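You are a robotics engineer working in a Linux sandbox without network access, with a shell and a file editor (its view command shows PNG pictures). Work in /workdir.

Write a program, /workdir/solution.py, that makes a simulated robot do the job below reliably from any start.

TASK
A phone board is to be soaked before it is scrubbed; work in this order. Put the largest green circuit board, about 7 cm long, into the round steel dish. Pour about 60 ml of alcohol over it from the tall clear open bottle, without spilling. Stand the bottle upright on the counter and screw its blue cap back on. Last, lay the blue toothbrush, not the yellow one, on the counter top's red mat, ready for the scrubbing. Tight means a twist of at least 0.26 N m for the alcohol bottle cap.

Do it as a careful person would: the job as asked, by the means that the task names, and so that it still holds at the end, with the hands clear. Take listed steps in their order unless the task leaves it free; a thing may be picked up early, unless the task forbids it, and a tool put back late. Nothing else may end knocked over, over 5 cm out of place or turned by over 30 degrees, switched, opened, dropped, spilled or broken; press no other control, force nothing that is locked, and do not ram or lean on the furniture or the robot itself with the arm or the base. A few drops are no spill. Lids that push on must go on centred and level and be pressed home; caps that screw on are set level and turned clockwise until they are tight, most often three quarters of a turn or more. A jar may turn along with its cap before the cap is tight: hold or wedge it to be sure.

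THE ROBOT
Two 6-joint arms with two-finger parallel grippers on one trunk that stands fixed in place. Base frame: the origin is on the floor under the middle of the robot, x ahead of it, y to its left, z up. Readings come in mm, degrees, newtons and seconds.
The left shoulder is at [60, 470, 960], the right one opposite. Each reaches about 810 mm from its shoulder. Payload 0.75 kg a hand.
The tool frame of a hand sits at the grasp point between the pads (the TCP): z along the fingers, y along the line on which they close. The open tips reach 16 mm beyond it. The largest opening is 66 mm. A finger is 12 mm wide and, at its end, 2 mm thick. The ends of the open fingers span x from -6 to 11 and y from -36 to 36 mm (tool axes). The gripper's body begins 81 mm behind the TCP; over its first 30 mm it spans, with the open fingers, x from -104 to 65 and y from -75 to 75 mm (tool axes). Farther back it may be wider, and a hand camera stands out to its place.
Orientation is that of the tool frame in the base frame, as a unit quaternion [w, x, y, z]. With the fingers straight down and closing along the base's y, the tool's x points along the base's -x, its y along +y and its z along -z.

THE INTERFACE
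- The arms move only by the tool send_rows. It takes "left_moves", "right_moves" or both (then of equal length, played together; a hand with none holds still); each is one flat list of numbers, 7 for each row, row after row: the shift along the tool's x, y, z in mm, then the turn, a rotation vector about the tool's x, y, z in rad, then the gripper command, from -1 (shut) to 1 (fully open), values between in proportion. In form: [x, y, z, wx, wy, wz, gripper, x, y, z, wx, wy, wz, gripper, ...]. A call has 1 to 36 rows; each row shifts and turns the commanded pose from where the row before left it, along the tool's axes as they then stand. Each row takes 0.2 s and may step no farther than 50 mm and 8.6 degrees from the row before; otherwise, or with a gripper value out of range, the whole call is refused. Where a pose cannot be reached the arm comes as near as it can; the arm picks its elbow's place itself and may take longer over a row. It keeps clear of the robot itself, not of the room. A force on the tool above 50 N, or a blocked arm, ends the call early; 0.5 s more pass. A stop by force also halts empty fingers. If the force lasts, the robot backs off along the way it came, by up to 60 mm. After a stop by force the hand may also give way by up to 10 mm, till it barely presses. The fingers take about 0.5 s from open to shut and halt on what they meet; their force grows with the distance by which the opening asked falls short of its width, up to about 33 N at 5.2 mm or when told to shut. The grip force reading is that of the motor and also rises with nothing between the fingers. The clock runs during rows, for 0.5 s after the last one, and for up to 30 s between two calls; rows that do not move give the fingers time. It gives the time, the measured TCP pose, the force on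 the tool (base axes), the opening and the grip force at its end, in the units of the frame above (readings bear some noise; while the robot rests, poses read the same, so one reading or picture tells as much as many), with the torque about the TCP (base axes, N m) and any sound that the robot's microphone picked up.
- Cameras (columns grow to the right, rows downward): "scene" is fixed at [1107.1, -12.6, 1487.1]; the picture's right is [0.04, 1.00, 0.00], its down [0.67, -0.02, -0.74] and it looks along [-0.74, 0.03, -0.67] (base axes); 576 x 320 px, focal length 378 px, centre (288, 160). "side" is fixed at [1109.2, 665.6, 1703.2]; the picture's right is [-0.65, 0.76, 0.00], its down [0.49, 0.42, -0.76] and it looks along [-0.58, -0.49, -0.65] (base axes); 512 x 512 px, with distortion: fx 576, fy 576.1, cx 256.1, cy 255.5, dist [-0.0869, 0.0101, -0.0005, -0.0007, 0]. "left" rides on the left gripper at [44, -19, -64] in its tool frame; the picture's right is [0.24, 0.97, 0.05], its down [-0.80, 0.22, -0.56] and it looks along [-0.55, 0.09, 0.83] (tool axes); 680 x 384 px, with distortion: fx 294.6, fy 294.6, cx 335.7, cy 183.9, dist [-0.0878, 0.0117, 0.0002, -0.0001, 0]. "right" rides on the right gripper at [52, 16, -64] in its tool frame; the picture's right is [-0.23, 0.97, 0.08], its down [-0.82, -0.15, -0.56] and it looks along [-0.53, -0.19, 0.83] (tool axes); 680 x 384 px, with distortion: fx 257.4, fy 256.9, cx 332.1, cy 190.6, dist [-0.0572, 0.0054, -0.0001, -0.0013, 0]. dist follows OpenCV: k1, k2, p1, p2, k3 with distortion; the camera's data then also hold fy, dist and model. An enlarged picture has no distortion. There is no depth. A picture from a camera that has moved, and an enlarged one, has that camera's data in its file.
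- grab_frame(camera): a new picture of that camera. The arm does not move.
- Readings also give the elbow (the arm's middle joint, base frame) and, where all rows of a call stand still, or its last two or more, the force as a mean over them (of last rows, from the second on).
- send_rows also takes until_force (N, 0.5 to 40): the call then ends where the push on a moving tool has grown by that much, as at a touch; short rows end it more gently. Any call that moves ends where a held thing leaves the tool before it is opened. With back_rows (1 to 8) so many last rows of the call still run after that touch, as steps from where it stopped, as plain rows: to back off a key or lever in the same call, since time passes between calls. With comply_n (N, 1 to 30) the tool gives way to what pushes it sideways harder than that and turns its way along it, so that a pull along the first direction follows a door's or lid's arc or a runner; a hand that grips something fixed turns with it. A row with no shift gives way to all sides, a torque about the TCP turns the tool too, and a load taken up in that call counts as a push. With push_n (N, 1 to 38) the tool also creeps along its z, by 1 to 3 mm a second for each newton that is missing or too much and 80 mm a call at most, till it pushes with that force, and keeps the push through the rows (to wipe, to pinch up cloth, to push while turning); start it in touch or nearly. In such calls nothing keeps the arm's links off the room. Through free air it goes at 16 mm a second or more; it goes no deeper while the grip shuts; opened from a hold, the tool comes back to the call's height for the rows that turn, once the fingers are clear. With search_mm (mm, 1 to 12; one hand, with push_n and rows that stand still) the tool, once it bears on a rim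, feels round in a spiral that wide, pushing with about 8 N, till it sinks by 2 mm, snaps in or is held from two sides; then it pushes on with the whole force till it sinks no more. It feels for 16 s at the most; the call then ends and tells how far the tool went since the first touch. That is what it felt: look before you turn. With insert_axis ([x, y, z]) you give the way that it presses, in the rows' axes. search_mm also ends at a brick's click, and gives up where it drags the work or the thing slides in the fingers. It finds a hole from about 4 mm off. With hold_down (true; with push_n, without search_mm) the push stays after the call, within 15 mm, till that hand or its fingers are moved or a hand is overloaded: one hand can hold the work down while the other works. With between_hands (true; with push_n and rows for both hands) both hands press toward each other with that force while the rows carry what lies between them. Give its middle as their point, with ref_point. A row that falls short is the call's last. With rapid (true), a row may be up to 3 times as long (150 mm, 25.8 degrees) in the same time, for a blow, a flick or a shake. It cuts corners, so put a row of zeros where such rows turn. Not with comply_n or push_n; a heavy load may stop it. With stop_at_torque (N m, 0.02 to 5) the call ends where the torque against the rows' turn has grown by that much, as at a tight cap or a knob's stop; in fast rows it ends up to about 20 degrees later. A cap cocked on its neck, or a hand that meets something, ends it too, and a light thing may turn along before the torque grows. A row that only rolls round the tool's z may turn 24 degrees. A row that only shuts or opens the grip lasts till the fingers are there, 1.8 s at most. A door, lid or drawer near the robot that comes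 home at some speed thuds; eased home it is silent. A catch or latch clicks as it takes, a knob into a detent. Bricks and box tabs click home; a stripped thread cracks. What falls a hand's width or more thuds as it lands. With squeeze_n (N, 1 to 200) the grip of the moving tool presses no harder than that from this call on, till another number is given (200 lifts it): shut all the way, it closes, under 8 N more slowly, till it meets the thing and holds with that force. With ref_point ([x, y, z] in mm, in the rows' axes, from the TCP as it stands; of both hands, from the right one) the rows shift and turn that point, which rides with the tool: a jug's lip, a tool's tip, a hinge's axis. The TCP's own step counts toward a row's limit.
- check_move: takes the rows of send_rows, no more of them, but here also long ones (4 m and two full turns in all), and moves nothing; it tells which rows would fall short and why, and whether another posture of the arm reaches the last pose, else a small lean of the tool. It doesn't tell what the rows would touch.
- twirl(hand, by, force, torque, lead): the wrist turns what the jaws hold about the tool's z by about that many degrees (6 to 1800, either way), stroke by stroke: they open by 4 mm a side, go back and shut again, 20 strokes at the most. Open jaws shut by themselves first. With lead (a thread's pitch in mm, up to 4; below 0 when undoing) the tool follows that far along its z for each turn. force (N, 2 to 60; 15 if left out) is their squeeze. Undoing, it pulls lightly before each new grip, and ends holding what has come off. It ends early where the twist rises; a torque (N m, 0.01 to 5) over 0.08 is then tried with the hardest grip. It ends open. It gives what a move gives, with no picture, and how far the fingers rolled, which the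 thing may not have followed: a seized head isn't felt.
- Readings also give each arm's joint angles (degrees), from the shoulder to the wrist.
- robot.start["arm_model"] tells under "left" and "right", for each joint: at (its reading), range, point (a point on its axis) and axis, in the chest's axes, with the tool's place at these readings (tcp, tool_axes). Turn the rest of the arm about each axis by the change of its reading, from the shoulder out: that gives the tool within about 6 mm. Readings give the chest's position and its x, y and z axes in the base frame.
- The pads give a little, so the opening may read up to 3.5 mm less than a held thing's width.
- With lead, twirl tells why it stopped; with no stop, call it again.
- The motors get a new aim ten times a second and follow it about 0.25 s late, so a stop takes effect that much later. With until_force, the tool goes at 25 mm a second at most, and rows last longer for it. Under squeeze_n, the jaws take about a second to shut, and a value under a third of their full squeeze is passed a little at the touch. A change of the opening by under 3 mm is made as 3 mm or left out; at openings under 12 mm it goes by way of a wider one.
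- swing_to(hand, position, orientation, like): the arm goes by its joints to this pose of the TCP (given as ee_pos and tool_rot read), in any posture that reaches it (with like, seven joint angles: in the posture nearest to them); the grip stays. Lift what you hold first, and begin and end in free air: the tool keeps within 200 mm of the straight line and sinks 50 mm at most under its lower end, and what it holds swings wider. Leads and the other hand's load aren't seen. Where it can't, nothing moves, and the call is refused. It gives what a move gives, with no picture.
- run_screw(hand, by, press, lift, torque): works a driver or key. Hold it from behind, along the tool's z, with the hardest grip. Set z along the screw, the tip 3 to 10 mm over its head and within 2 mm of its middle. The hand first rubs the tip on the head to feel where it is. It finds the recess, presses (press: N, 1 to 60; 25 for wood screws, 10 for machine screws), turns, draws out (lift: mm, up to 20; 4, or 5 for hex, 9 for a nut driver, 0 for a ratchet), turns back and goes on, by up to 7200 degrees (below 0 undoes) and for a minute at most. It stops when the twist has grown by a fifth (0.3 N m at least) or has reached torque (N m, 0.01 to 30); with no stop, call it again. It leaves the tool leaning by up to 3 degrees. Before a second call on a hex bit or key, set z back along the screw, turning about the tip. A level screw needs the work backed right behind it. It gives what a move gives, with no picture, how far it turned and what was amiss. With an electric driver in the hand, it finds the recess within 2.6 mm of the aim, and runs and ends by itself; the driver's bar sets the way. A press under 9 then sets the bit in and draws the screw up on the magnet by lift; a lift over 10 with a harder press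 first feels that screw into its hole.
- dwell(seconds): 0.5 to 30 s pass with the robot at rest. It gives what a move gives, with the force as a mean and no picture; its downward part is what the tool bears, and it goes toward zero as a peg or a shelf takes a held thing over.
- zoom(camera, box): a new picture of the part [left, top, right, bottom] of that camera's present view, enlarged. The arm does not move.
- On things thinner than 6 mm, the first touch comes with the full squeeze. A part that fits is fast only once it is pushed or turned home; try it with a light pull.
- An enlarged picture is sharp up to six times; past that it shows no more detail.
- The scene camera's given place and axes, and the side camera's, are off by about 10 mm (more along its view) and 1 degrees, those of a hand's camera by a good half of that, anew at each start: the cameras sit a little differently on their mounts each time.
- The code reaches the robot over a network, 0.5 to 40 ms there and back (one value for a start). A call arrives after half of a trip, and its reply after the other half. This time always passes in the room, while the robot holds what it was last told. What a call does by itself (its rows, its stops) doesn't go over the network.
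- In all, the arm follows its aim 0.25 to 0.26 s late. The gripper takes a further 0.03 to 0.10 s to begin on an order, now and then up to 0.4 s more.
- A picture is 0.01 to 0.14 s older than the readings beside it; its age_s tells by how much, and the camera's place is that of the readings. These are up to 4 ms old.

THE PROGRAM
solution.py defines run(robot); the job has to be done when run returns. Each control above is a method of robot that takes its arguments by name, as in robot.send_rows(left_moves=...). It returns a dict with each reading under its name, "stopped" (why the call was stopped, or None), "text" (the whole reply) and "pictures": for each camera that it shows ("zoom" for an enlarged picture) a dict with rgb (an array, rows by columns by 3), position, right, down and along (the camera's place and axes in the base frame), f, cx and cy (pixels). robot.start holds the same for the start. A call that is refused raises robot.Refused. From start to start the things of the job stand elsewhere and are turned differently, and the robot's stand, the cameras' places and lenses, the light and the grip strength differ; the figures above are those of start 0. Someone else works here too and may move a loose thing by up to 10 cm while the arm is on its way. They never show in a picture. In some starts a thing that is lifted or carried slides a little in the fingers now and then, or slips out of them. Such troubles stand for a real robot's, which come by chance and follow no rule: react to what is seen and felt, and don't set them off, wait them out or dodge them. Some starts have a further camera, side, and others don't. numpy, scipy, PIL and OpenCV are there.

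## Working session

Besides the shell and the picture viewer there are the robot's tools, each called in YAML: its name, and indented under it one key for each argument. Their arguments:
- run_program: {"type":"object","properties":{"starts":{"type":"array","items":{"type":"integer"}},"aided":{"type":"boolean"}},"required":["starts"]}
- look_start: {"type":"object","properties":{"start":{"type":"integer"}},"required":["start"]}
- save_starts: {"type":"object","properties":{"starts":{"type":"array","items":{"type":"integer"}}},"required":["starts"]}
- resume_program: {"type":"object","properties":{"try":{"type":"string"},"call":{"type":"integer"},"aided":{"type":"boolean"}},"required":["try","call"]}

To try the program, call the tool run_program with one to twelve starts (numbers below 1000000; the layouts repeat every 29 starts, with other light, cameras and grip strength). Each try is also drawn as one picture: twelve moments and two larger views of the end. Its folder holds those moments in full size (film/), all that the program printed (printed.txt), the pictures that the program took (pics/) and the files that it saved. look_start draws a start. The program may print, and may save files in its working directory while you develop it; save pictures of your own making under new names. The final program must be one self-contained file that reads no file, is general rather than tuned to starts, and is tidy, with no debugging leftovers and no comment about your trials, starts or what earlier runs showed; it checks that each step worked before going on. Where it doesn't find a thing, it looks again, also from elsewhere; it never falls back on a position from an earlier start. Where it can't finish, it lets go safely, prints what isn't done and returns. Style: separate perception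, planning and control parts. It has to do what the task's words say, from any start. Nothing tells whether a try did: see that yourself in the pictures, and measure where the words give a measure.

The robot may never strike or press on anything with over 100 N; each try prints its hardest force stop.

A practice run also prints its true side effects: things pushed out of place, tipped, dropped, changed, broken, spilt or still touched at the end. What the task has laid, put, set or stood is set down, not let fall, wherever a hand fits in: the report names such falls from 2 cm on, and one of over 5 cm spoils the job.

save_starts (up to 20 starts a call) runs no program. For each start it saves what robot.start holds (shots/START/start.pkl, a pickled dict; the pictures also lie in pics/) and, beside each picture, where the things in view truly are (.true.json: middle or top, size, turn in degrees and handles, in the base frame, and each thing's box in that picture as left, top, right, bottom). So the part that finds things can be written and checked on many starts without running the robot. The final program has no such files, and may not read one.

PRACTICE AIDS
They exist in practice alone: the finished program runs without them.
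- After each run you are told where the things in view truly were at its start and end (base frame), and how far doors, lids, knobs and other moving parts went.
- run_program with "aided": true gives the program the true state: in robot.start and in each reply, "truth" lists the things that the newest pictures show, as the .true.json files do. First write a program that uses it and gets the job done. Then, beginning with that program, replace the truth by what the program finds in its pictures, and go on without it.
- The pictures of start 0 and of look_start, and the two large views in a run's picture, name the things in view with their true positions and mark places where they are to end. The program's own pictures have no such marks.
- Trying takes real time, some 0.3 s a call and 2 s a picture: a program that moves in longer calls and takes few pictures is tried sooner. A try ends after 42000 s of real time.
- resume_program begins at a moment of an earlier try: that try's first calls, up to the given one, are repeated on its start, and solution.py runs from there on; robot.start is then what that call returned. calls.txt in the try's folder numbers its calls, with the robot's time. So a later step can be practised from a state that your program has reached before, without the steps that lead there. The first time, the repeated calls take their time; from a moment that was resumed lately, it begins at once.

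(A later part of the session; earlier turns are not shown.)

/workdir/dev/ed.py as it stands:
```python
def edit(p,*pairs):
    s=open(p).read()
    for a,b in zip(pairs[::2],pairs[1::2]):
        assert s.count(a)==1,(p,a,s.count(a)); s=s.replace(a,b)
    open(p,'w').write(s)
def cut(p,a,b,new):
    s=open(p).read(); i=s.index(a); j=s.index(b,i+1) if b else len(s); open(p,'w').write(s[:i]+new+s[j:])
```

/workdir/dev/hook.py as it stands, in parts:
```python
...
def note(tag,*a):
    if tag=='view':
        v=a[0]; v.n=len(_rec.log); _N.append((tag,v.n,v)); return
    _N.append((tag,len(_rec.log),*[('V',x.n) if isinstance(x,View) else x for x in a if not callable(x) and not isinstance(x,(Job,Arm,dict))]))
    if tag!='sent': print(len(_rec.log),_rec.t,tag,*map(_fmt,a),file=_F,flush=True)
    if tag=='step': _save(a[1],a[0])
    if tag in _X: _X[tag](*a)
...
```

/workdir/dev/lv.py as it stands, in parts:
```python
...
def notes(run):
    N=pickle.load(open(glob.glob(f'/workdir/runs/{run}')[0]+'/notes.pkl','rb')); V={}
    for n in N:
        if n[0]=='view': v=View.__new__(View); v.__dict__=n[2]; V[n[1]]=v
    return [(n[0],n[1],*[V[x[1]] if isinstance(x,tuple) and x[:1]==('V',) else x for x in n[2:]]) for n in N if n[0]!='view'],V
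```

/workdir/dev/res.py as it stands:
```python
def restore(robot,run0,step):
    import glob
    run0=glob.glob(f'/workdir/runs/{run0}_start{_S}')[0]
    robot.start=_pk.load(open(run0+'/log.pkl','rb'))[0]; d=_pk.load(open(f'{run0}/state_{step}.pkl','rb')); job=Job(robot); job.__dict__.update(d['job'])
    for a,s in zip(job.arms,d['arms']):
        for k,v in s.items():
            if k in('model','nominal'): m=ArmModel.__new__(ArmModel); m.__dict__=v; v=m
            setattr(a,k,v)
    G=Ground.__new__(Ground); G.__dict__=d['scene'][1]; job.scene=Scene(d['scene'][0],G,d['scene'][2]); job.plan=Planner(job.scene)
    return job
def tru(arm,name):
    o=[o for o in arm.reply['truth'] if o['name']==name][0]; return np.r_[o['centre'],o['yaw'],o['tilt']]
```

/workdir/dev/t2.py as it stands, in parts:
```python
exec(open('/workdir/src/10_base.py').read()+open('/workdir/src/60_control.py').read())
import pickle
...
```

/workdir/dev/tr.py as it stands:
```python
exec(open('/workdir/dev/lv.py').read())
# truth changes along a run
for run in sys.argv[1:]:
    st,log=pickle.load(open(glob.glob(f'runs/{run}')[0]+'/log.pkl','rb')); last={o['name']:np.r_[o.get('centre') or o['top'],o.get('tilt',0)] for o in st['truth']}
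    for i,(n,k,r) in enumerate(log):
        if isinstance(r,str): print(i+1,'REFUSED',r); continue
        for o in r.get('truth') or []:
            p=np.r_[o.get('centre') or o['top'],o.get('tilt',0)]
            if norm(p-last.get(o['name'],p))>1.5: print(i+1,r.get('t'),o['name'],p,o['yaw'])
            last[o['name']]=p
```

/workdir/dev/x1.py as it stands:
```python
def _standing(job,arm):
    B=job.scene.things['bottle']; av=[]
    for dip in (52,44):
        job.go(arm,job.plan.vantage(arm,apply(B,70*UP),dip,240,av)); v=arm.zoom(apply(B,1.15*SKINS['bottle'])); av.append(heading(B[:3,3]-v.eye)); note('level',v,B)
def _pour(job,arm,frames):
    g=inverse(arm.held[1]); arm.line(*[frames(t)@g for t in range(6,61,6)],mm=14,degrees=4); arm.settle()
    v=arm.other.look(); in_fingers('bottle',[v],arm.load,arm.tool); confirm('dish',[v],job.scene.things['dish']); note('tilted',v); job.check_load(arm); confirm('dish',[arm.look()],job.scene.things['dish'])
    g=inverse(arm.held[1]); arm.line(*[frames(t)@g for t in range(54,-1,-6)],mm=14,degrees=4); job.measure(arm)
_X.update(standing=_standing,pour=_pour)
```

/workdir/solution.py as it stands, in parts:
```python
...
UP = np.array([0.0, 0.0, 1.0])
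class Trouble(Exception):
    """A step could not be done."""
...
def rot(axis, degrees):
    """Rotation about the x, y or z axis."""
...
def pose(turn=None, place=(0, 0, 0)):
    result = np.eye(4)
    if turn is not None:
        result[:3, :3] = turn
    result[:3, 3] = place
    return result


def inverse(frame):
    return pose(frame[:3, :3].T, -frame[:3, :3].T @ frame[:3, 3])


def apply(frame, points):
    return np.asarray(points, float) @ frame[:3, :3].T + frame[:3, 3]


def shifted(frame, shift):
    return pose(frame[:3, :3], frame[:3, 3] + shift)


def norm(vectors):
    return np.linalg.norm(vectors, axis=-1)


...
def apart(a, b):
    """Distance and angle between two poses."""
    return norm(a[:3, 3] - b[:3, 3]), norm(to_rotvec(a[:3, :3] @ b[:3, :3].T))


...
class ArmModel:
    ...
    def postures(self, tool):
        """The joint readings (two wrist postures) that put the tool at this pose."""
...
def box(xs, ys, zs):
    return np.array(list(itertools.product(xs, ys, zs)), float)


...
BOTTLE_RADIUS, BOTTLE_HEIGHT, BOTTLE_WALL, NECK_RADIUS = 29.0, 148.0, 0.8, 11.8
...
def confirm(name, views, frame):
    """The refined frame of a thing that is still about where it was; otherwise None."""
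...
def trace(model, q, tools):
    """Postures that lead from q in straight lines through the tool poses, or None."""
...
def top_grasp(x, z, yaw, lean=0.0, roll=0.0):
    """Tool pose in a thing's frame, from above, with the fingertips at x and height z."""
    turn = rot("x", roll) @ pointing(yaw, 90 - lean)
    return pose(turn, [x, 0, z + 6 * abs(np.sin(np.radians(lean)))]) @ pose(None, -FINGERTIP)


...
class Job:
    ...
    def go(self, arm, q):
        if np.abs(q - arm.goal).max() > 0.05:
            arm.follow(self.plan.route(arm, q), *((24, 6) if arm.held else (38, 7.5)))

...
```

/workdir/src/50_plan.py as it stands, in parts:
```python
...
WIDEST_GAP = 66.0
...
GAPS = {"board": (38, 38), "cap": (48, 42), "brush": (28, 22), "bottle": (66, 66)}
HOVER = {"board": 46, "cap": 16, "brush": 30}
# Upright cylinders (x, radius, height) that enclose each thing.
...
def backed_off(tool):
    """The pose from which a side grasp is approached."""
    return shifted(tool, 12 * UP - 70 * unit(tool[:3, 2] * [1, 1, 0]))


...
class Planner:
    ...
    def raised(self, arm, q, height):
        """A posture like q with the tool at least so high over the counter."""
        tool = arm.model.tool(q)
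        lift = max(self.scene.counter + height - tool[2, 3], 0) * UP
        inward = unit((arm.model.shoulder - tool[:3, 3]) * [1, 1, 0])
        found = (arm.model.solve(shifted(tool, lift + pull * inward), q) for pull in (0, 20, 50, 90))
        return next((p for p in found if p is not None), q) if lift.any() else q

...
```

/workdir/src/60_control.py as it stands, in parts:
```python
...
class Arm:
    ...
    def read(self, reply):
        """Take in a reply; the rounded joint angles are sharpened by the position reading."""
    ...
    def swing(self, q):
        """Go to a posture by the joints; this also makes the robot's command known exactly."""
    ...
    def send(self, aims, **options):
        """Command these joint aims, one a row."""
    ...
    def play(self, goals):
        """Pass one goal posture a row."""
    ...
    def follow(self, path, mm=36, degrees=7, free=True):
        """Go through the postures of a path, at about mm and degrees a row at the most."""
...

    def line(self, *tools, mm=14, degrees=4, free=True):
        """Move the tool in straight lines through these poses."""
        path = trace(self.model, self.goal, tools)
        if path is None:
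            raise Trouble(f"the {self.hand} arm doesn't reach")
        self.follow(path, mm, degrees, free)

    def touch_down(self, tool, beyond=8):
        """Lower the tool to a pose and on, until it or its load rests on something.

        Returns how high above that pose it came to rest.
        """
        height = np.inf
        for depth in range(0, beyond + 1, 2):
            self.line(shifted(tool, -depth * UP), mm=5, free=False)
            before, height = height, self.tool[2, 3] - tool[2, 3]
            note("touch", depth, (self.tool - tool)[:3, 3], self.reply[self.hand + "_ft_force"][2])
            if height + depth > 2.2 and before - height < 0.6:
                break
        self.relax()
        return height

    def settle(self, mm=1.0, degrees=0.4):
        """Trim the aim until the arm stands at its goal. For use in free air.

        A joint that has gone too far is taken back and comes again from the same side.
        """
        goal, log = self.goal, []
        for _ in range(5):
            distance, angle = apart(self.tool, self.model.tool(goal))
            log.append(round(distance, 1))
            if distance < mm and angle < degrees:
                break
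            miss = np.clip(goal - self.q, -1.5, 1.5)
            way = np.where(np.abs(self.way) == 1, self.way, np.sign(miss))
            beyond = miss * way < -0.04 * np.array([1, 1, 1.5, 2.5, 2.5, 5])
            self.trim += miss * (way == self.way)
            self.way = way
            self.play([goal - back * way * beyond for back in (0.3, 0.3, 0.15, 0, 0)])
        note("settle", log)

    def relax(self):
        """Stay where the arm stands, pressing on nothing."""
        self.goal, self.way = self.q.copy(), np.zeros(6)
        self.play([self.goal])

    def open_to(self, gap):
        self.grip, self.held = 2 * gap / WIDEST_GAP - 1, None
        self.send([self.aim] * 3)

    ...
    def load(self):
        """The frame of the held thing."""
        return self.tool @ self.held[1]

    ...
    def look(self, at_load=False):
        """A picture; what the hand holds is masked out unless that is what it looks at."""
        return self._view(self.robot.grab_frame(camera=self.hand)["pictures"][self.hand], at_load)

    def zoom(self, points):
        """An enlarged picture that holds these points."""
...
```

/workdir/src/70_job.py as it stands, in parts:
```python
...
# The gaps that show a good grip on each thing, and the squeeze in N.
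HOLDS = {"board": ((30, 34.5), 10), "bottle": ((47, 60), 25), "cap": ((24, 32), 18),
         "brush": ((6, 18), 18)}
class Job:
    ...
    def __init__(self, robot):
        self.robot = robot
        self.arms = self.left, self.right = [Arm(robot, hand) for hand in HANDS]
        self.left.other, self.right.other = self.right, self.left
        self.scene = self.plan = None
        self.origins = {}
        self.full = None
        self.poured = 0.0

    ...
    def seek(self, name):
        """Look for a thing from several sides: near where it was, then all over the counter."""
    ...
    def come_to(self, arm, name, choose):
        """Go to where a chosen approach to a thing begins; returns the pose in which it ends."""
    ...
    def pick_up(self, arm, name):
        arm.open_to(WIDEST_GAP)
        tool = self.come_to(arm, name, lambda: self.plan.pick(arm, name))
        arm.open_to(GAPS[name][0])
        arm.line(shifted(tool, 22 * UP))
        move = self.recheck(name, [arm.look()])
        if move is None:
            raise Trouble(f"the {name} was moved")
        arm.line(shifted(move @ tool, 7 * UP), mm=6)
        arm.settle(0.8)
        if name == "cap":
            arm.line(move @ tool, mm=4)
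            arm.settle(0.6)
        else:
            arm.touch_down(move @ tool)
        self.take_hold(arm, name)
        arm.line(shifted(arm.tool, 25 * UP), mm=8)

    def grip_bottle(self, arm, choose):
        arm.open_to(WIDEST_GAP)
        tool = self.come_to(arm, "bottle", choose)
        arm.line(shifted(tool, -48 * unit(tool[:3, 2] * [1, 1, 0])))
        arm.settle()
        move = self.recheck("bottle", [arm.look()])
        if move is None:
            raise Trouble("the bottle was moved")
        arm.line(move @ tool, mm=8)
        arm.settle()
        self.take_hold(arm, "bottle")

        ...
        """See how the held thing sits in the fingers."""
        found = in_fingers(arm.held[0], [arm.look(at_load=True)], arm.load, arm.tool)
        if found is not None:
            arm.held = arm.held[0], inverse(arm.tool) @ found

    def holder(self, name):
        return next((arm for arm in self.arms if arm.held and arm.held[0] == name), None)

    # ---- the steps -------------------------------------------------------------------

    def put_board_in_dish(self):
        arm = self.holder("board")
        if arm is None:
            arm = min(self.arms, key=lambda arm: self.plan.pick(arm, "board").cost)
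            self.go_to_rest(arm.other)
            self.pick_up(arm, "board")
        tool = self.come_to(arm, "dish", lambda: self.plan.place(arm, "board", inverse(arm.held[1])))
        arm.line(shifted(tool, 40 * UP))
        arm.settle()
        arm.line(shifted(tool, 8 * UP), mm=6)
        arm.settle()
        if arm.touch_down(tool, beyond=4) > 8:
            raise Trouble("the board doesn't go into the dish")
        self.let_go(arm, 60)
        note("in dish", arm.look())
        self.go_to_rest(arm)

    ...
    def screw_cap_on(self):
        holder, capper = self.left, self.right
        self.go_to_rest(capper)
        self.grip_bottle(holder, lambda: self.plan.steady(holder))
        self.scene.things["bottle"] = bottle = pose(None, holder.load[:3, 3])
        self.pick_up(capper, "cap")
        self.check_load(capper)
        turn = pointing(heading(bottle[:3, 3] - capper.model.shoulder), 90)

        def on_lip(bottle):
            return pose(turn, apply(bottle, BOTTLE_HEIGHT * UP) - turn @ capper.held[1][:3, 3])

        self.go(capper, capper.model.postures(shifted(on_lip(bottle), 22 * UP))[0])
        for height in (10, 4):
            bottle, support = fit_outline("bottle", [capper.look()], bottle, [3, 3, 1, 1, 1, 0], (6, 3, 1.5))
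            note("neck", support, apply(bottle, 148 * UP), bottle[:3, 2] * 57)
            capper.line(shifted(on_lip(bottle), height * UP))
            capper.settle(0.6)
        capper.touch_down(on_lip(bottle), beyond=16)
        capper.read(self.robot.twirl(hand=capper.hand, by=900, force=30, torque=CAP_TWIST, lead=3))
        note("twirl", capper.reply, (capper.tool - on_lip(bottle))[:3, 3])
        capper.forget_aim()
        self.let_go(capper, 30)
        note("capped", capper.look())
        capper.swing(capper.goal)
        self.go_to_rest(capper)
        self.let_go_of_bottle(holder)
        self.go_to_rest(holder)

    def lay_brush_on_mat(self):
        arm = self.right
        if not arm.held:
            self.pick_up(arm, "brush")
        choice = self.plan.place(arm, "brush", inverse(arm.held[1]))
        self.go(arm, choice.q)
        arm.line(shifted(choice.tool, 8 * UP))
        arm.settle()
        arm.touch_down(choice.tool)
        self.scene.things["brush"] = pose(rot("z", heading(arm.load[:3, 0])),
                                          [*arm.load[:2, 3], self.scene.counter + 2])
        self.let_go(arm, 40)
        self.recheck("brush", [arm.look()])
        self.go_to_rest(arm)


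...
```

run_program:
  starts: [21,0]
  aided: true

```text
start 21: the program ran to its end; ended at 136 s after 72 calls; force stops 0; side effects: none; picture: runs/015_start21/film.png
truly, at the start (base frame, mm): donor board middle [410.0, 194.0, 776.0], turned 96.0 degrees; steel wash dish middle [454.0, 71.0, 796.0], turned 65.0 degrees; alcohol bottle middle [317.0, -79.0, 848.0], turned 29.0 degrees; repair counter top [623.0, 127.0, 775.0], turned 90.0 degrees; old toothbrush middle [400.0, -235.0, 782.0], turned -93.0 degrees; red heat mat top [573.0, -116.0, 776.0], turned 90.0 degrees; alcohol bottle cap middle [347.0, -180.0, 782.0], turned 83.0 degrees; dispenser dish middle [593.0, -347.0, 873.0], slid to -0.0 (shut 0.0, open 5.0); alcohol dispenser middle [593.0, -347.0, 819.0], turned 120.0 degrees; flux tub lid middle [627.0, -269.0, 804.0], turned 75.0 degrees; flux tub middle [627.0, -269.0, 790.0], turned 75.0 degrees; toothbrush middle [634.0, -117.0, 784.0], turned 91.0 degrees; hot-air station plug middle [588.0, -433.0, 807.0], turned 90.0 degrees; cross screwdriver middle [621.0, 34.0, 831.0], turned 90.0 degrees; black glue cap middle [542.0, 124.0, 787.0], turned -90.0 degrees; black glue tube middle [542.0, 79.0, 782.0], turned -90.0 degrees
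truly, at the end (base frame, mm): donor board middle [413.0, 183.0, 776.0], turned 97.0 degrees; steel wash dish middle [454.0, 71.0, 796.0], turned 65.0 degrees; alcohol bottle middle [317.0, -79.0, 848.0], turned 29.0 degrees; repair counter top [623.0, 127.0, 775.0], turned 90.0 degrees; old toothbrush middle [400.0, -235.0, 782.0], turned -93.0 degrees; red heat mat top [573.0, -116.0, 776.0], turned 90.0 degrees; black glue cap middle [542.0, 124.0, 787.0], turned -90.0 degrees; black glue tube middle [542.0, 79.0, 782.0], turned -90.0 degrees; clear glue cap middle [577.0, 124.0, 787.0], turned -90.0 degrees; clear glue tube middle [577.0, 80.0, 782.0], turned -90.0 degrees; screen warmer plug middle [577.0, 296.0, 807.0], turned 90.0 degrees; hex screwdriver middle [620.0, 103.0, 831.0], turned 90.0 degrees; tripoint screwdriver middle [623.0, 82.0, 831.0], turned 90.0 degrees; screwdriver block middle [622.0, 69.0, 796.0], turned 90.0 degrees; star screwdriver middle [624.0, 59.0, 831.0], turned 90.0 degrees; cross screwdriver middle [621.0, 34.0, 831.0], turned 90.0 degrees
truly, parts that move: dispenser dish slides from 0 (shut) to 5 (open) mm: -0 at the start, -0 to -0 on the way, -0 at the end
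eft arm stopped: stopped in row 4 (left hand): the held thing left the tool; the commanded pose is now the measured one

start 0: the program ran to its end; ended at 144 s after 74 calls; force stops 0; side effects: none; picture: runs/015_start0/film.png
truly, at the start (base frame, mm): donor board middle [444.0, 333.0, 784.0], turned -119.0 degrees; steel wash dish middle [511.0, -4.0, 803.0], turned 31.0 degrees; alcohol bottle middle [395.0, -82.0, 856.0], turned 21.0 degrees; repair counter top [699.0, 156.0, 782.0], turned 94.0 degrees; old toothbrush middle [413.0, -293.0, 789.0], turned -108.0 degrees; red heat mat top [659.0, -93.0, 784.0], turned 96.0 degrees; alcohol bottle cap middle [436.0, -152.0, 790.0], turned 58.0 degrees; dispenser dish middle [697.0, -317.0, 881.0], slid to -0.0 (shut 0.0, open 5.0)
truly, at the end (base frame, mm): donor board middle [509.0, -3.0, 788.0], turned -66.0 degrees; steel wash dish middle [511.0, -3.0, 803.0], turned 31.0 degrees; alcohol bottle middle [395.0, -82.0, 856.0], turned 21.0 degrees; repair counter top [699.0, 156.0, 782.0], turned 94.0 degrees; old toothbrush middle [413.0, -293.0, 789.0], turned -108.0 degrees; red heat mat top [659.0, -93.0, 784.0], turned 96.0 degrees; black glue tube middle [621.0, 104.0, 789.0], turned -86.0 degrees; alcohol bottle cap middle [436.0, -152.0, 790.0], turned 58.0 degrees; black glue cap middle [618.0, 144.0, 794.0], turned -86.0 degrees; clear glue tube middle [656.0, 106.0, 789.0], turned -86.0 degrees; cross screwdriver middle [702.0, 66.0, 831.0], turned 94.0 degrees; clear glue cap middle [653.0, 146.0, 794.0], turned -86.0 degrees; star screwdriver middle [703.0, 89.0, 831.0], turned 94.0 degrees; tripoint screwdriver middle [702.0, 109.0, 831.0], turned 94.0 degrees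; screwdriver block middle [701.0, 98.0, 801.0], turned 94.0 degrees; hex screwdriver middle [698.0, 127.0, 831.0], turned 94.0 degrees
truly, parts that move: dispenser dish slides from 0 (shut) to 5 (open) mm: -0 at the start, -0 to -0 on the way, -0 at the end; earpiece drawer slides from 0 (shut) to 90 (open) mm: -0 at the start, -0 to -0 on the way, -0 at the end; motor drawer slides from 0 (shut) to 90 (open) mm: 0 at the start, 0 to 0 on the way, 0 at the end; ringer drawer slides from 0 (shut) to 90 (open) mm: 0 at the start, 0 to 0 on the way, 0 at the end; shield drawer slides from 0 (shut) to 90 (open) mm: 0 at the start, 0 to 0 on the way, 0 at the end; sim tray drawer slides from 0 (shut) to 90 (open) mm: 0 at the start, 0 to 0 on the way, 0 at the end
ft arm stopped: stopped in row 22 (left hand): the held thing left the tool; the commanded pose is now the measured one
```

```bash
cd /workdir && tail -n +8 runs/015_start21/notes.txt | grep -v '^  ' ; tail -n +8 runs/015_start0/notes.txt | grep -v '^  '
```

```text
52 91.3 step put_board_in_dish 
56 112.3 confirm board 0.96 0.95 [0.1 0.  0.7] 0.86
59 115.4 confirm board 0.87 1.00 [-0.2 -0.   0. ] 0.15
65 125.9 settle [1.0, 0.9, 1.6, 1.2, 2.3]
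66 127.4 touch 0 [ 1.2 -1.2  4.7] 5.50
67 128.7 touch 2 [ 1.2 -1.1  3.1] 5.60
68 130.1 touch 4 [ 0.5 -0.8  0.2] 5.70
69 131.4 touch 6 [ 0.6 -0.9  0.1] 9.90
71 134.4 hold board 32.20 [ 8.8 -0.1 17.4]
Traceback (most recent call last):
<run_path>.Trouble: the left arm stopped: stopped in row 4 (left hand): the held thing left the tool; the commanded pose is now the measured one

52 91.2 step put_board_in_dish 
56 113.2 confirm board 0.85 0.95 [-0.   0.   0.1] 0.89
59 116.4 confirm board 0.83 0.97 [0.8 1.6 0.1] 0.44
65 126.8 settle [1.5, 1.8, 2.9, 2.4, 1.5]
66 128.3 touch 0 [ 2.2 -0.9  6.2] 4.70
67 129.6 touch 2 [ 2.3 -1.2  4.7] 5.20
68 130.9 touch 4 [ 2.3 -1.   2.2] 5.10
69 132.2 touch 6 [ 2.4 -1.   0.8] 5.50
70 133.5 touch 8 [ 2.6 -1.1 -0.4] 8.10
72 136.3 hold board 31.90 [ 2.  -2.8 19.6]
Traceback (most recent call last):
<run_path>.Trouble: the left arm stopped: stopped in row 22 (left hand): the held thing left the tool; the commanded pose is now the measured one
```

```bash
cd /workdir && python dev/tr.py 015_start21 015_start0; python - <<'E'
exec(open('/workdir/dev/lv.py').read())
for r in ('015_start21','015_start0'):
    N,V=notes(r); st,log=pickle.load(open(f'runs/{r}/log.pkl','rb'))
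    for n in N:
        if n[0]=='sent' and n[1]>54: _,i,h,aim,q,goal,way=n; print(i,'aim-g',aim-goal,'q-g',q-goal,'way',way.round(1),log[i-1][2]['left_finger_gap'])
E
```

```text
72 136.2 donor board [413. 183. 776.   0.] 97.0
72 136.3 donor board [447. 332. 784.   0.] -116.0
73 138.3 donor board [447. 331. 813.   1.] -116.0
74 143.7 donor board [509.  -3. 788.   0.] -66.0
55 aim-g [ 0.19 -0.45 -0.65 -0.12 -0.09 -0.24] q-g [-0.26 -0.43  0.56 -0.02 -0.2  -0.24] way [ 1.   1.  -1.  -0.7 -1.  -1. ] 66.1
57 aim-g [ 0.19 -0.45 -0.65 -0.12 -0.09 -0.24] q-g [-0.25 -0.38  0.46 -0.01 -0.17 -0.44] way [ 1.   1.  -1.  -0.7 -1.  -1. ] 38.0
58 aim-g [ 0.15 -0.36 -0.06 -0.13 -0.07  0.23] q-g [ 0.1  -0.17 -0.05 -0.3   0.32  0.02] way [ 0.7  1.   1.  -0.8 -1.   1. ] 38.0
60 aim-g [ 0.19 -0.34 -0.04 -0.13 -0.1   0.23] q-g [ 0.09 -0.01 -0.14 -0.1   0.1  -0.05] way [ 0.9  1.   1.  -0.8 -1.   1. ] 38.0
61 aim-g [-0.2  -0.33  0.1   0.17 -0.21  0.27] q-g [-0.14 -0.03  0.07  0.09 -0.18  0.15] way [-1.  1.  1.  1. -1.  1.] 38.0
62 aim-g [-0.06 -0.3   0.02  0.08 -0.03  0.12] q-g [ 0.02  0.11  0.1  -0.12  0.02  0.25] way [-1.  1.  1.  1. -1.  1.] 38.0
63 aim-g [-0.09 -0.41 -0.08  0.2  -0.05 -0.12] q-g [-0.01  0.12  0.04 -0.   -0.05 -0.05] way [-1.  1.  1.  1. -1.  1.] 38.0
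64 aim-g [-0.08 -0.53 -0.11  0.2  -0.   -0.06] q-g [-0.04  0.12  0.25  0.19 -0.25  0.05] way [-1.  1.  1.  1. -1.  1.] 38.0
65 aim-g [-0.04 -0.64 -0.35  0.02  0.23 -0.1 ] q-g [ 0.05  0.12 -0.   -0.12  0.22 -0.05] way [-1.  1.  1.  1. -1.  1.] 38.0
66 aim-g [-0.05 -0.62 -0.34  0.02  0.22 -0.09] q-g [ 0.06 -0.51 -0.17 -0.11  0.27  0.05] way [-1.  1.  1.  1. -1.  1.] 38.0
67 aim-g [-0.05 -0.62 -0.33  0.03  0.21 -0.08] q-g [ 0.05 -0.6  -0.09 -0.11  0.23  0.05] way [-1.  1.  1.  1. -1.  1.] 38.0
68 aim-g [-0.05 -0.62 -0.33  0.03  0.21 -0.08] q-g [ 0.07 -0.48 -0.1  -0.11  0.33  0.05] way [-1.  1.  1.  1. -1.  1.] 38.0
69 aim-g [-0.05 -0.61 -0.32  0.03  0.2  -0.08] q-g [ 0.08 -0.71 -0.14 -0.1   0.58  0.05] way [-1.  1.  1.  1. -1.  1.] 38.0
70 aim-g [ 0.15 -1.9  -0.66 -0.13  0.31 -0.3 ] q-g [ 0.15 -0.   -0.02 -0.32  0.19 -0.1 ] way [0. 0. 0. 0. 0. 0.] 38.0
71 aim-g [ 0.15 -1.9  -0.66 -0.13  0.31 -0.3 ] q-g [ 0.15 -0.01 -0.02 -0.32  0.19 -0.1 ] way [0. 0. 0. 0. 0. 0.] 32.2
72 aim-g [ 0.33 -3.11 -0.96 -0.28  0.36 -0.48] q-g [ 0.15  0.41 -0.05 -0.1  -1.17 -0.17] way [ 1. -1. -1. -1.  1. -1.] 10.4
55 aim-g [-0.18 -0.04  0.07  0.32 -0.21 -0.27] q-g [-0.04  0.52 -0.02  0.25 -0.28 -0.14] way [-1.  1.  1.  1. -1. -1.] 65.9
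57 aim-g [-0.18 -0.04  0.07  0.32 -0.21 -0.27] q-g [-0.03  0.51 -0.03  0.16 -0.28 -0.14] way [-1.  1.  1.  1. -1. -1.] 38.0
58 aim-g [-0.17 -0.15  0.07  0.3  -0.18 -0.26] q-g [-0.13  0.21 -0.07  0.07 -0.15 -0.33] way [-1.  1.  1.  1. -1. -1.] 38.0
60 aim-g [-0.17 -0.19  0.08  0.29 -0.16 -0.24] q-g [ 0.1   0.03  0.2   0.25 -0.5   0.22] way [-1.  1.  1.  1. -1. -1.] 38.0
61 aim-g [-0.27 -0.22 -0.11  0.05  0.38 -0.47] q-g [-0.19  0.19 -0.26 -0.23  0.69 -0.38] way [-1.  1.  1.  1. -1. -1.] 38.0
62 aim-g [-0.09 -0.4   0.14  0.28 -0.3  -0.09] q-g [ 0.19  0.19  0.25  0.15 -0.41  0.12] way [-1.  1.  1.  1. -1. -1.] 38.0
63 aim-g [-0.27 -0.58 -0.11  0.13  0.1  -0.22] q-g [-0.16  0.18 -0.06 -0.32  0.19  0.02] way [-1.  1.  1.  1. -1. -1.] 38.0
64 aim-g [-0.11 -0.74 -0.05  0.45 -0.09 -0.24] q-g [-0.08  0.21  0.06  0.27 -0.11 -0.28] way [-1.  1.  1.  1. -1. -1.] 38.0
65 aim-g [-0.04 -0.93 -0.1   0.19  0.02  0.03] q-g [ 0.1  -0.09  0.18  0.06 -0.2   0.02] way [-1.  1.  1.  1. -1. -1.] 38.0
66 aim-g [-0.04 -0.89 -0.09  0.19  0.01  0.01] q-g [ 0.07 -0.88 -0.01  0.    0.01  0.18] way [-1.  1.  1.  1. -1. -1.] 38.0
67 aim-g [-0.05 -0.89 -0.09  0.19  0.01  0.01] q-g [ 0.1  -0.94 -0.    0.04  0.01  0.11] way [-1.  1.  1.  1. -1. -1.] 38.0
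68 aim-g [-0.05 -0.88 -0.09  0.19  0.01  0.01] q-g [ 0.06 -0.89  0.03  0.06 -0.06  0.04] way [-1.  1.  1.  1. -1. -1.] 38.0
69 aim-g [-0.05 -0.87 -0.08  0.19  0.01  0.  ] q-g [ 0.09 -0.96  0.01 -0.    0.02  0.07] way [-1.  1.  1.  1. -1. -1.] 38.0
70 aim-g [-0.05 -0.86 -0.08  0.19  0.01 -0.  ] q-g [ 0.07 -1.07 -0.01  0.01  0.07  0.21] way [-1.  1.  1.  1. -1. -1.] 37.8
71 aim-g [ 0.12 -1.98 -0.34 -0.04  0.16  0.25] q-g [ 0.11 -0.02 -0.02 -0.29  0.09  0.5 ] way [0. 0. 0. 0. 0. 0.] 38.0
72 aim-g [ 0.12 -1.98 -0.34 -0.04  0.16  0.25] q-g [ 0.13 -0.08 -0.02 -0.29  0.09  0.5 ] way [0. 0. 0. 0. 0. 0.] 31.9
73 aim-g [ 0.28 -2.96 -0.59 -0.25  0.3   0.46] q-g [ 0.28 -0.78  0.3  -0.34 -0.48  0.37] way [ 1. -1. -1. -1.  1.  1.] 31.9
74 aim-g [ 0.17 -0.44  0.07 -0.02 -0.31  0.  ] q-g [-0.16  0.96 -0.71  0.01  0.47 -0.21] way [ 1.   1.   1.  -0.2 -1.   0. ] 12.2
```

```bash
cd /workdir && python - <<'E'
exec(open('dev/ed.py').read())
cut('src/60_control.py','    def settle','    def relax','''    def creep(self, tool):
        """Come exactly to a nearby pose in free air.

        Each joint comes from one side, in ever shorter stages, and its aim is trimmed by
        what it missed in the stage before.
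        """
        goal = self._trace([tool])[-1]
        way = np.sign(goal - self.q)
        span, log = np.abs(goal - self.goal), []
        for share, least in ((0.7, 0.6), (0.35, 0.3), (0.12, 0.14), (0, 0)):
            stage, before = goal - way * np.maximum(share * span, least), self.q
            self.play([stage + left * (self.goal - stage) for left in (0.65, 0.35, 0.15, 0.05, 0)])
            miss = np.clip(stage - self.q, -1, 1)
            self.trim += miss * (self.way == way) * ((way * (self.q - before) > 0.06) | (way * miss > 0))
            log.append(round(apart(self.tool, self.model.tool(stage))[0], 1))
        note("creep", log, (self.tool - tool)[:3, 3], apart(self.tool, tool)[1])

''')
cut('src/60_control.py','    def line','    def touch_down','''    def _trace(self, tools):
        path = trace(self.model, self.goal, tools)
        if path is None:
            raise Trouble(f"the {self.hand} arm doesn't reach")
        return path

    def line(self, *tools, mm=14, degrees=4, free=True):
        """Move the tool in straight lines through these poses."""
        self.follow(self._trace(tools), mm, degrees, free)

''')
E
cat > dev/e6.py <<'E'
def _run(robot):
    job=restore(robot,'015','put_board_in_dish'); L=job.left; R=job.right; T=lambda:tru(L,'donor board'); Z=job.scene.counter
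    def over(x,lean,gap,flip):
        L.open_to(60); L.look(); L.open_to(gap); t=T(); F=pose(rot('z',t[3]),[*t[:2],Z])
        G=top_grasp(x,1,90-90*flip,lean)
        job.go(L,L.model.postures(shifted(F@G,22*UP))[0]); C=confirm('board',[L.look()],F); F=F if C is None else C; job.scene.things['board']=F
        L.creep(shifted(F@G,5*UP)); return F@G
    for x,lean,flip,sq,press in ((-5,0,-1,10,0),(-5,0,-1,7,0),(-5,0,-1,18,0),(-5,0,-1,18,1),(-10,0,-1,10,0),(-1,0,-1,10,0),(-5,10,-1,10,0),(-5,-10,-1,10,0),(-5,0,1,10,0),(-5,0,1,30,1),(-5,0,1,4,0)):
        tool=over(x,lean,38,flip); h=L.touch_down(tool); e=(inverse(tool)@L.tool)[:3,3]; t0=T(); lost=0
        if press: L.line(shifted(L.tool,-1.5*UP),free=False)
        try:
            L.grip=-1.; L.send([L.aim]*6,squeeze_n=float(sq)); print(x,lean,flip,sq,press,e,L.gap,(T()-t0)[[0,1,3]],end=' '); a=L.tool; note('side',L.zoom(apply(L.tool,box((-25,25),(-25,25),(10,16))))); t0=T()
            if press: L.relax()
            L.line(shifted(a,14*UP),mm=3,free=False); L.line(shifted(a,[20,20,16]),shifted(a,14*UP),mm=20); print(L.gap,T()-t0); L.line(a,mm=5,free=False)
        except Trouble as e: print('lost',str(e)[30:40],T()-t0); lost=1
        L.grip=.6; L.send([L.aim]*4,squeeze_n=200); L.line(shifted(L.tool,40*UP),free=not lost)
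        if lost: L.swing(L.q)
E
cat src/*.py dev/hook.py dev/res.py dev/e6.py > solution.py
```

```text
(no output)
```

resume_program:
  try: "015_start21"
  call: 52
  aided: true

```text
start 21: the program ran to its end; ended at 391 s after 217 calls; force stops 0; side effects: none; picture: runs/016_start21/film.png
truly, at the start (base frame, mm): donor board middle [410.0, 194.0, 776.0], turned 96.0 degrees; steel wash dish middle [454.0, 71.0, 796.0], turned 65.0 degrees; alcohol bottle middle [317.0, -79.0, 848.0], turned 29.0 degrees; repair counter top [623.0, 127.0, 775.0], turned 90.0 degrees; old toothbrush middle [400.0, -235.0, 782.0], turned -93.0 degrees; red heat mat top [573.0, -116.0, 776.0], turned 90.0 degrees; alcohol bottle cap middle [347.0, -180.0, 782.0], turned 83.0 degrees; dispenser dish middle [593.0, -347.0, 873.0], slid to -0.0 (shut 0.0, open 5.0); alcohol dispenser middle [593.0, -347.0, 819.0], turned 120.0 degrees; flux tub lid middle [627.0, -269.0, 804.0], turned 75.0 degrees; flux tub middle [627.0, -269.0, 790.0], turned 75.0 degrees; toothbrush middle [634.0, -117.0, 784.0], turned 91.0 degrees; hot-air station plug middle [588.0, -433.0, 807.0], turned 90.0 degrees; cross screwdriver middle [621.0, 34.0, 831.0], turned 90.0 degrees; black glue cap middle [542.0, 124.0, 787.0], turned -90.0 degrees; black glue tube middle [542.0, 79.0, 782.0], turned -90.0 degrees
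truly, at the end (base frame, mm): donor board middle [421.0, 159.0, 776.0], turned 107.0 degrees; steel wash dish middle [454.0, 71.0, 796.0], turned 65.0 degrees; alcohol bottle middle [317.0, -79.0, 848.0], turned 29.0 degrees; repair counter top [623.0, 127.0, 775.0], turned 90.0 degrees; old toothbrush middle [400.0, -235.0, 782.0], turned -93.0 degrees; red heat mat top [573.0, -116.0, 776.0], turned 90.0 degrees; black glue cap middle [542.0, 124.0, 787.0], turned -90.0 degrees; black glue tube middle [542.0, 79.0, 782.0], turned -90.0 degrees; clear glue cap middle [577.0, 124.0, 787.0], turned -90.0 degrees; clear glue tube middle [577.0, 80.0, 782.0], turned -90.0 degrees; screen warmer plug middle [577.0, 296.0, 807.0], turned 90.0 degrees; hex screwdriver middle [620.0, 103.0, 831.0], turned 90.0 degrees; tripoint screwdriver middle [623.0, 82.0, 831.0], turned 90.0 degrees; screwdriver block middle [622.0, 69.0, 796.0], turned 90.0 degrees; star screwdriver middle [624.0, 59.0, 831.0], turned 90.0 degrees; cross screwdriver middle [621.0, 34.0, 831.0], turned 90.0 degrees
truly, parts that move: dispenser dish slides from 0 (shut) to 5 (open) mm: -0 at the start, -0 to -0 on the way, -0 at the end
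lost in row 4 ( [  8. -29.   0.  -1.   0.]
-5 0 -1 7 0 [ 0.  -1.4  0.3] 31.9 [-2.  0.  1.] 31.9 [ 3. -1. 19.  0.  0.]
-5 0 -1 18 0 [ 0.8  0.1 -0.2] 31.6 [0. 0. 2.] 31.6 [ 1.  0. 18. -1.  0.]
-5 0 -1 18 1 [ 0.   0.2 -0.2] 31.9 [1. 0. 1.] 31.9 [ 0.  1. 15.  0.  1.]
-10 0 -1 10 0 [-1.1 -0.3 -0.1] 32.2 [0. 1. 1.] 32.2 [ 3. -1. 17.  0.  0.]
-1 0 -1 10 0 [-0.8 -1.  -0.4] 31.9 [ 0. -1.  2.] 31.9 [ 1.  0. 15. -1.  0.]
-5 10 -1 10 0 [-3.5  2.4 -0.1] 31.9 [3. 1. 1.] 31.9 [ 1.  0. 15.  0.  1.]
-5 -10 -1 10 0 [-0.6  1.3 -0.4] 32.2 [1. 0. 1.] 32.2 [ 0. -2. 16.  0.  1.]
-5 0 1 10 0 [1.5 0.4 0. ] 31.9 [ 1. -4.  2.] 31.9 [ 1.  0. 14.  0.  0.]
-5 0 1 30 1 [ 0.9  0.3 -0.4] 31.6 [0. 0. 0.] 31.6 [ 0.  0. 14.  0.  0.]
-5 0 1 4 0 [ 0.  -0.3 -0.3] 32.5 [0. 0. 2.] lost in row 5 ( [0. 0. 0. 0. 0.]
```

```bash
cd /workdir && grep creep runs/016_start21/notes.txt
```

```text
9 103.9 creep [1.3, 3.3, 1.6, 0.3] [ 0.2 -0.1 -0.2] 0.38
26 126.4 creep [2.3, 0.3, 0.6, 1.9] [-1.3  0.5 -1.3] 0.50
46 153.7 creep [0.4, 0.2, 0.6, 1.9] [ 1.5 -1.1  0.6] 0.54
66 180.8 creep [2.9, 0.5, 1.1, 0.6] [-0.2  0.3 -0.6] 0.24
88 209.9 creep [0.8, 0.8, 1.9, 0.7] [ 0.2  0.  -0.7] 0.03
108 236.9 creep [0.8, 1.3, 0.8, 0.6] [-0.6  0.   0.1] 0.33
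127 263.2 creep [3.3, 1.7, 3.7, 1.1] [ 0.5  1.  -0.3] 0.27
147 291.1 creep [1.6, 1.5, 0.5, 2.4] [ 1.6 -1.3  1.1] 0.41
167 324.0 creep [0.8, 0.4, 0.5, 0.8] [ 0.1 -0.6  0.5] 0.37
187 351.2 creep [1.0, 0.7, 1.8, 0.9] [-0.3 -0.1 -0.9] 0.34
208 379.6 creep [1.2, 0.8, 0.7, 0.8] [0.5 0.1 0.6] 0.09
```

```bash
cd /workdir && head -5 runs/016_start21/notes.txt; python - <<'E'
exec(open('/workdir/dev/lv.py').read())
for r in ('016_start21',):
    N,V=notes(r); st,log=pickle.load(open(f'runs/{r}/log.pkl','rb')); p=None
    print([(l[2].get('t'),l[2].get('left_finger_gap')) for l in log[9:15]])
    for n in N:
        if n[0]=='sent':
            _,i,h,aim,q,goal,way=n
            if 22<i<27 or 42<i<47 or 123<i<128 or 143<i<148: print(i,'daim',aim-p[0],'dq',q-p[1],'aim-q',aim-q,way.round().astype(int))
            p=aim,q
E
```

```text
5 96.9 confirm board 0.87 0.96 [-1.1 -1.9  0.6] 0.54
9 103.9 creep [1.3, 3.3, 1.6, 0.3] [ 0.2 -0.1 -0.2] 0.38
10 105.2 touch 0 [-1.4 -0.1 -0.1] 4.30
11 106.5 touch 2 [-0.6 -0.6 -0. ] 11.10
12 107.9 touch 4 [-0.3 -0.8 -0. ] 13.70
[(105.2, 38.0), (106.5, 38.3), (107.9, 38.3), (108.8, 38.0), (110.6, 14.8), (112.6, 53.1)]
23 daim [-0.87  0.47  0.89 -0.94 -0.83  0.27] dq [-0.53  0.45  0.24 -0.41 -0.69  0.  ] aim-q [-0.14 -0.32  0.28 -0.35 -0.42  0.38] [-1  1  1 -1 -1  1]
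24 daim [ 0.68  0.58  0.63  0.63 -1.16  0.48] dq [ 0.36  0.51  0.78  0.22 -1.31  0.6 ] aim-q [ 0.19 -0.24  0.13  0.07 -0.27  0.25] [ 1  1  1  1 -1  1]
25 daim [ 0.16  0.43  0.02  0.06 -0.39  0.07] dq [ 0.17  0.36  0.27 -0.01 -0.71  0.  ] aim-q [ 0.18 -0.18 -0.13  0.14  0.05  0.32] [ 1  1  1  1 -1  1]
26 daim [ 0.13  0.25 -0.11  0.21  0.03  0.21] dq [0.19 0.35 0.01 0.2  0.09 0.7 ] aim-q [ 0.11 -0.27 -0.25  0.15 -0.   -0.16] [ 1  1  1  1 -1  1]
43 daim [ 1.09  0.51  0.26 -0.95 -0.74 -0.65] dq [ 0.41  0.76  0.11 -0.3  -0.82 -0.5 ] aim-q [ 0.28 -0.34  0.09 -0.37 -0.24 -0.15] [ 1  1  1 -1 -1 -1]
44 daim [-0.69  0.48  0.43  0.66 -0.99  0.72] dq [-0.17  0.44  0.47  0.11 -1.    0.2 ] aim-q [-0.23 -0.3   0.05  0.18 -0.23  0.37] [-1  1  1  1 -1  1]
45 daim [-0.17  0.39  0.12  0.16 -0.55  0.45] dq [-0.18  0.45  0.01  0.21 -0.21  0.4 ] aim-q [-0.22 -0.36  0.16  0.13 -0.57  0.42] [-1  1  1  1 -1  1]
46 daim [-0.13  0.13  0.25  0.1  -0.62  0.19] dq [-0.12  0.07  0.23 -0.01 -1.06  0.4 ] aim-q [-0.23 -0.3   0.18  0.24 -0.13  0.22] [-1  1  1  1 -1  1]
124 daim [-0.52  2.94 -0.15 -0.65 -0.74  1.07] dq [-0.57  0.76  0.36 -0.09 -1.01  0.3 ] aim-q [-0.1  -0.35 -0.49 -0.23 -0.16  0.32] [-1  1  1 -1 -1  1]
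125 daim [ 0.71  0.57  0.42  0.66 -0.81 -0.83] dq [ 0.57  0.33  0.12  0.19 -1.1  -0.4 ] aim-q [ 0.04 -0.11 -0.18  0.24  0.13 -0.11] [ 1  1  1  1 -1 -1]
126 daim [ 0.02  0.65 -0.02  0.17 -0.28  0.01] dq [-0.02  0.95 -0.    0.39  0.21 -0.1 ] aim-q [ 0.08 -0.41 -0.2   0.02 -0.36 -0.  ] [ 1  1  1  1 -1 -1]
127 daim [ 0.18 -0.07  0.14 -0.08 -0.77 -0.03] dq [ 0.06  0.03 -0.02 -0.18 -0.52  0.1 ] aim-q [ 0.2  -0.51 -0.03  0.12 -0.62 -0.13] [ 1  1  1  1 -1 -1]
144 daim [ 0.66  0.44  0.84  0.88 -0.98 -0.82] dq [ 0.55  0.58  0.48  0.62 -1.01 -0.6 ] aim-q [ 0.19 -0.52 -0.07  0.   -0.11 -0.03] [ 1  1  1  1 -1 -1]
145 daim [-0.7   0.4   0.24 -0.66 -0.71  0.84] dq [-0.28  0.38  0.37 -0.5  -0.51  0.6 ] aim-q [-0.22 -0.5  -0.2  -0.16 -0.3   0.21] [-1  1  1 -1 -1  1]
146 daim [-0.18  0.36  0.03 -0.11 -0.7   0.08] dq [-0.2   0.51 -0.17  0.   -0.38  0.  ] aim-q [-0.2  -0.65 -0.   -0.27 -0.62  0.29] [-1  1  1 -1 -1  1]
147 daim [-0.12  0.03  0.34 -0.25 -0.59  0.22] dq [-0.16  0.01  0.07 -0.22 -0.73  0.1 ] aim-q [-0.17 -0.63  0.26 -0.29 -0.48  0.41] [-1  1  1 -1 -1  1]
```

```bash
cd /workdir && python - <<'E'
exec(open('dev/ed.py').read())
cut('src/60_control.py','    def creep','    def relax','''    def creep(self, tool, mm=1.5):
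        """Come to a nearby pose in free air, to within mm sideways.

        Each joint comes from one side, in ever shorter stages, and its aim is trimmed by
        what it missed in the stage before. After a miss it steps back and comes again.
        """
        goal = self._trace([tool])[-1]
        way, span = np.sign(goal - self.q), np.abs(goal - self.goal)
        backs, log = [np.maximum(0.6 * span, 0.5), np.maximum(0.2 * span, 0.2), 0], []
        for _ in range(6):
            for back in backs:
                stage = goal - way * back
                self.play([stage + left * (self.goal - stage) for left in (0.6, 0.3, 0.1, 0)])
                self.trim += 0.6 * np.clip(stage - self.q, -1, 1) * (self.way == way)
            log.append(round(norm((self.tool - tool)[:3, 3] * [1, 1, 0.5]), 1))
            if norm((self.tool - tool)[:3, 3] * [1, 1, 0.5]) < mm:
                break
            backs = [np.array([0.4, 0.8, 0.6, 0.6, 0.6, 0.6]), 0]
        note("creep", log, (self.tool - tool)[:3, 3], apart(self.tool, tool)[1])

''')
edit('src/50_plan.py','HOVER = {"board": 46, "cap": 16, "brush": 30}','HOVER = {"board": 66, "cap": 26, "brush": 36}')
edit('src/70_job.py',
'''        arm.line(shifted(move @ tool, 7 * UP), mm=6)
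        arm.settle(0.8)
        if name == "cap":
            arm.line(move @ tool, mm=4)
            arm.settle(0.6)
        else:
''','''        if name == "cap":
            arm.creep(move @ tool, 0.9)
        else:
            arm.creep(shifted(move @ tool, 4 * UP), 1.1)
''',
'''        arm.open_to(WIDEST_GAP)
        tool = self.come_to(arm, name, lambda: self.plan.pick''','''        if name in self.mislaid:
            self.seek(name)
            self.mislaid.remove(name)
        arm.open_to(WIDEST_GAP)
        tool = self.come_to(arm, name, lambda: self.plan.pick''',
'self.origins = {}','self.origins, self.mislaid = {}, set()',
'''[1, 1, 0])))
        arm.settle()
''','''[1, 1, 0])))
''',
'''        arm.line(move @ tool, mm=8)
        arm.settle()
''','''        arm.creep(move @ tool, 2.5)
''',
'''        arm.line(shifted(tool, 40 * UP))
        arm.settle()
        arm.line(shifted(tool, 8 * UP), mm=6)
        arm.settle()
        if arm.touch_down(tool, beyond=4) > 8''','''        arm.creep(shifted(tool, 14 * UP), 2.5)
        if arm.touch_down(tool) > 10''',
'''            arm.settle()
            arm.touch_down(tool)''','''            arm.creep(shifted(tool, 5 * UP), 3)
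            arm.touch_down(tool)''',
'''            capper.line(shifted(on_lip(bottle), height * UP))
            capper.settle(0.6)''','''            capper.creep(shifted(on_lip(bottle), height * UP), 0.2 * height)''',
'(10, 4):','(14, 4):','on_lip(bottle), 22 * UP','on_lip(bottle), HOVER["cap"] * UP',
'''        arm.line(shifted(choice.tool, 8 * UP))
        arm.settle()
''','''        arm.creep(shifted(choice.tool, 6 * UP), 3)
''','((30, 34.5), 10)','((30, 34.5), 16)',
'''    # ---- the steps''','''    def recover(self):
        """Take stock after a Trouble and bring both hands into free air."""
        for arm in (self.right, self.left):
            arm.read(self.robot.dwell(seconds=1))
            if arm.held and arm.gap < arm.least_gap:
                self.scene.things[arm.held[0]] = pose(None, [*arm.load[:2, 3], self.scene.counter])
                self.mislaid.add(arm.held[0])
                arm.held = None
            sideways = arm.tool[2, 2] > -0.6 and arm.tool[2, 3] < self.scene.counter + BOTTLE_HEIGHT
            if arm is self.holder("bottle") and "bottle" not in self.scene.things:
                arm.line(shifted(arm.tool, 15 * UP), mm=6)
            elif sideways:
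                arm.open_to(WIDEST_GAP)
                arm.line(backed_off(arm.tool), mm=10)
            else:
                if not arm.held and arm.grip == -1:
                    arm.open_to(min(arm.gap + 8, WIDEST_GAP))
                arm.follow([self.plan.raised(arm, arm.q, arm.tool[2, 3] - self.scene.counter + 50)], 10)
            if not arm.aim_known:
                arm.swing(arm.q)

    # ---- the steps''',
'''        step()
''','''        for attempt in range(4):
            try:
                step()
                break
            except Trouble as trouble:
                note("TROUBLE", str(trouble))
                print(step.__name__, str(trouble)[:90])
                job.recover()
        else:
            return
''')
E
grep -n settle src/*.py; sed -i 's/; arm.settle()//' dev/x1.py; cat src/*.py dev/hook.py dev/x1.py > solution.py
```

```text
(no output)
```

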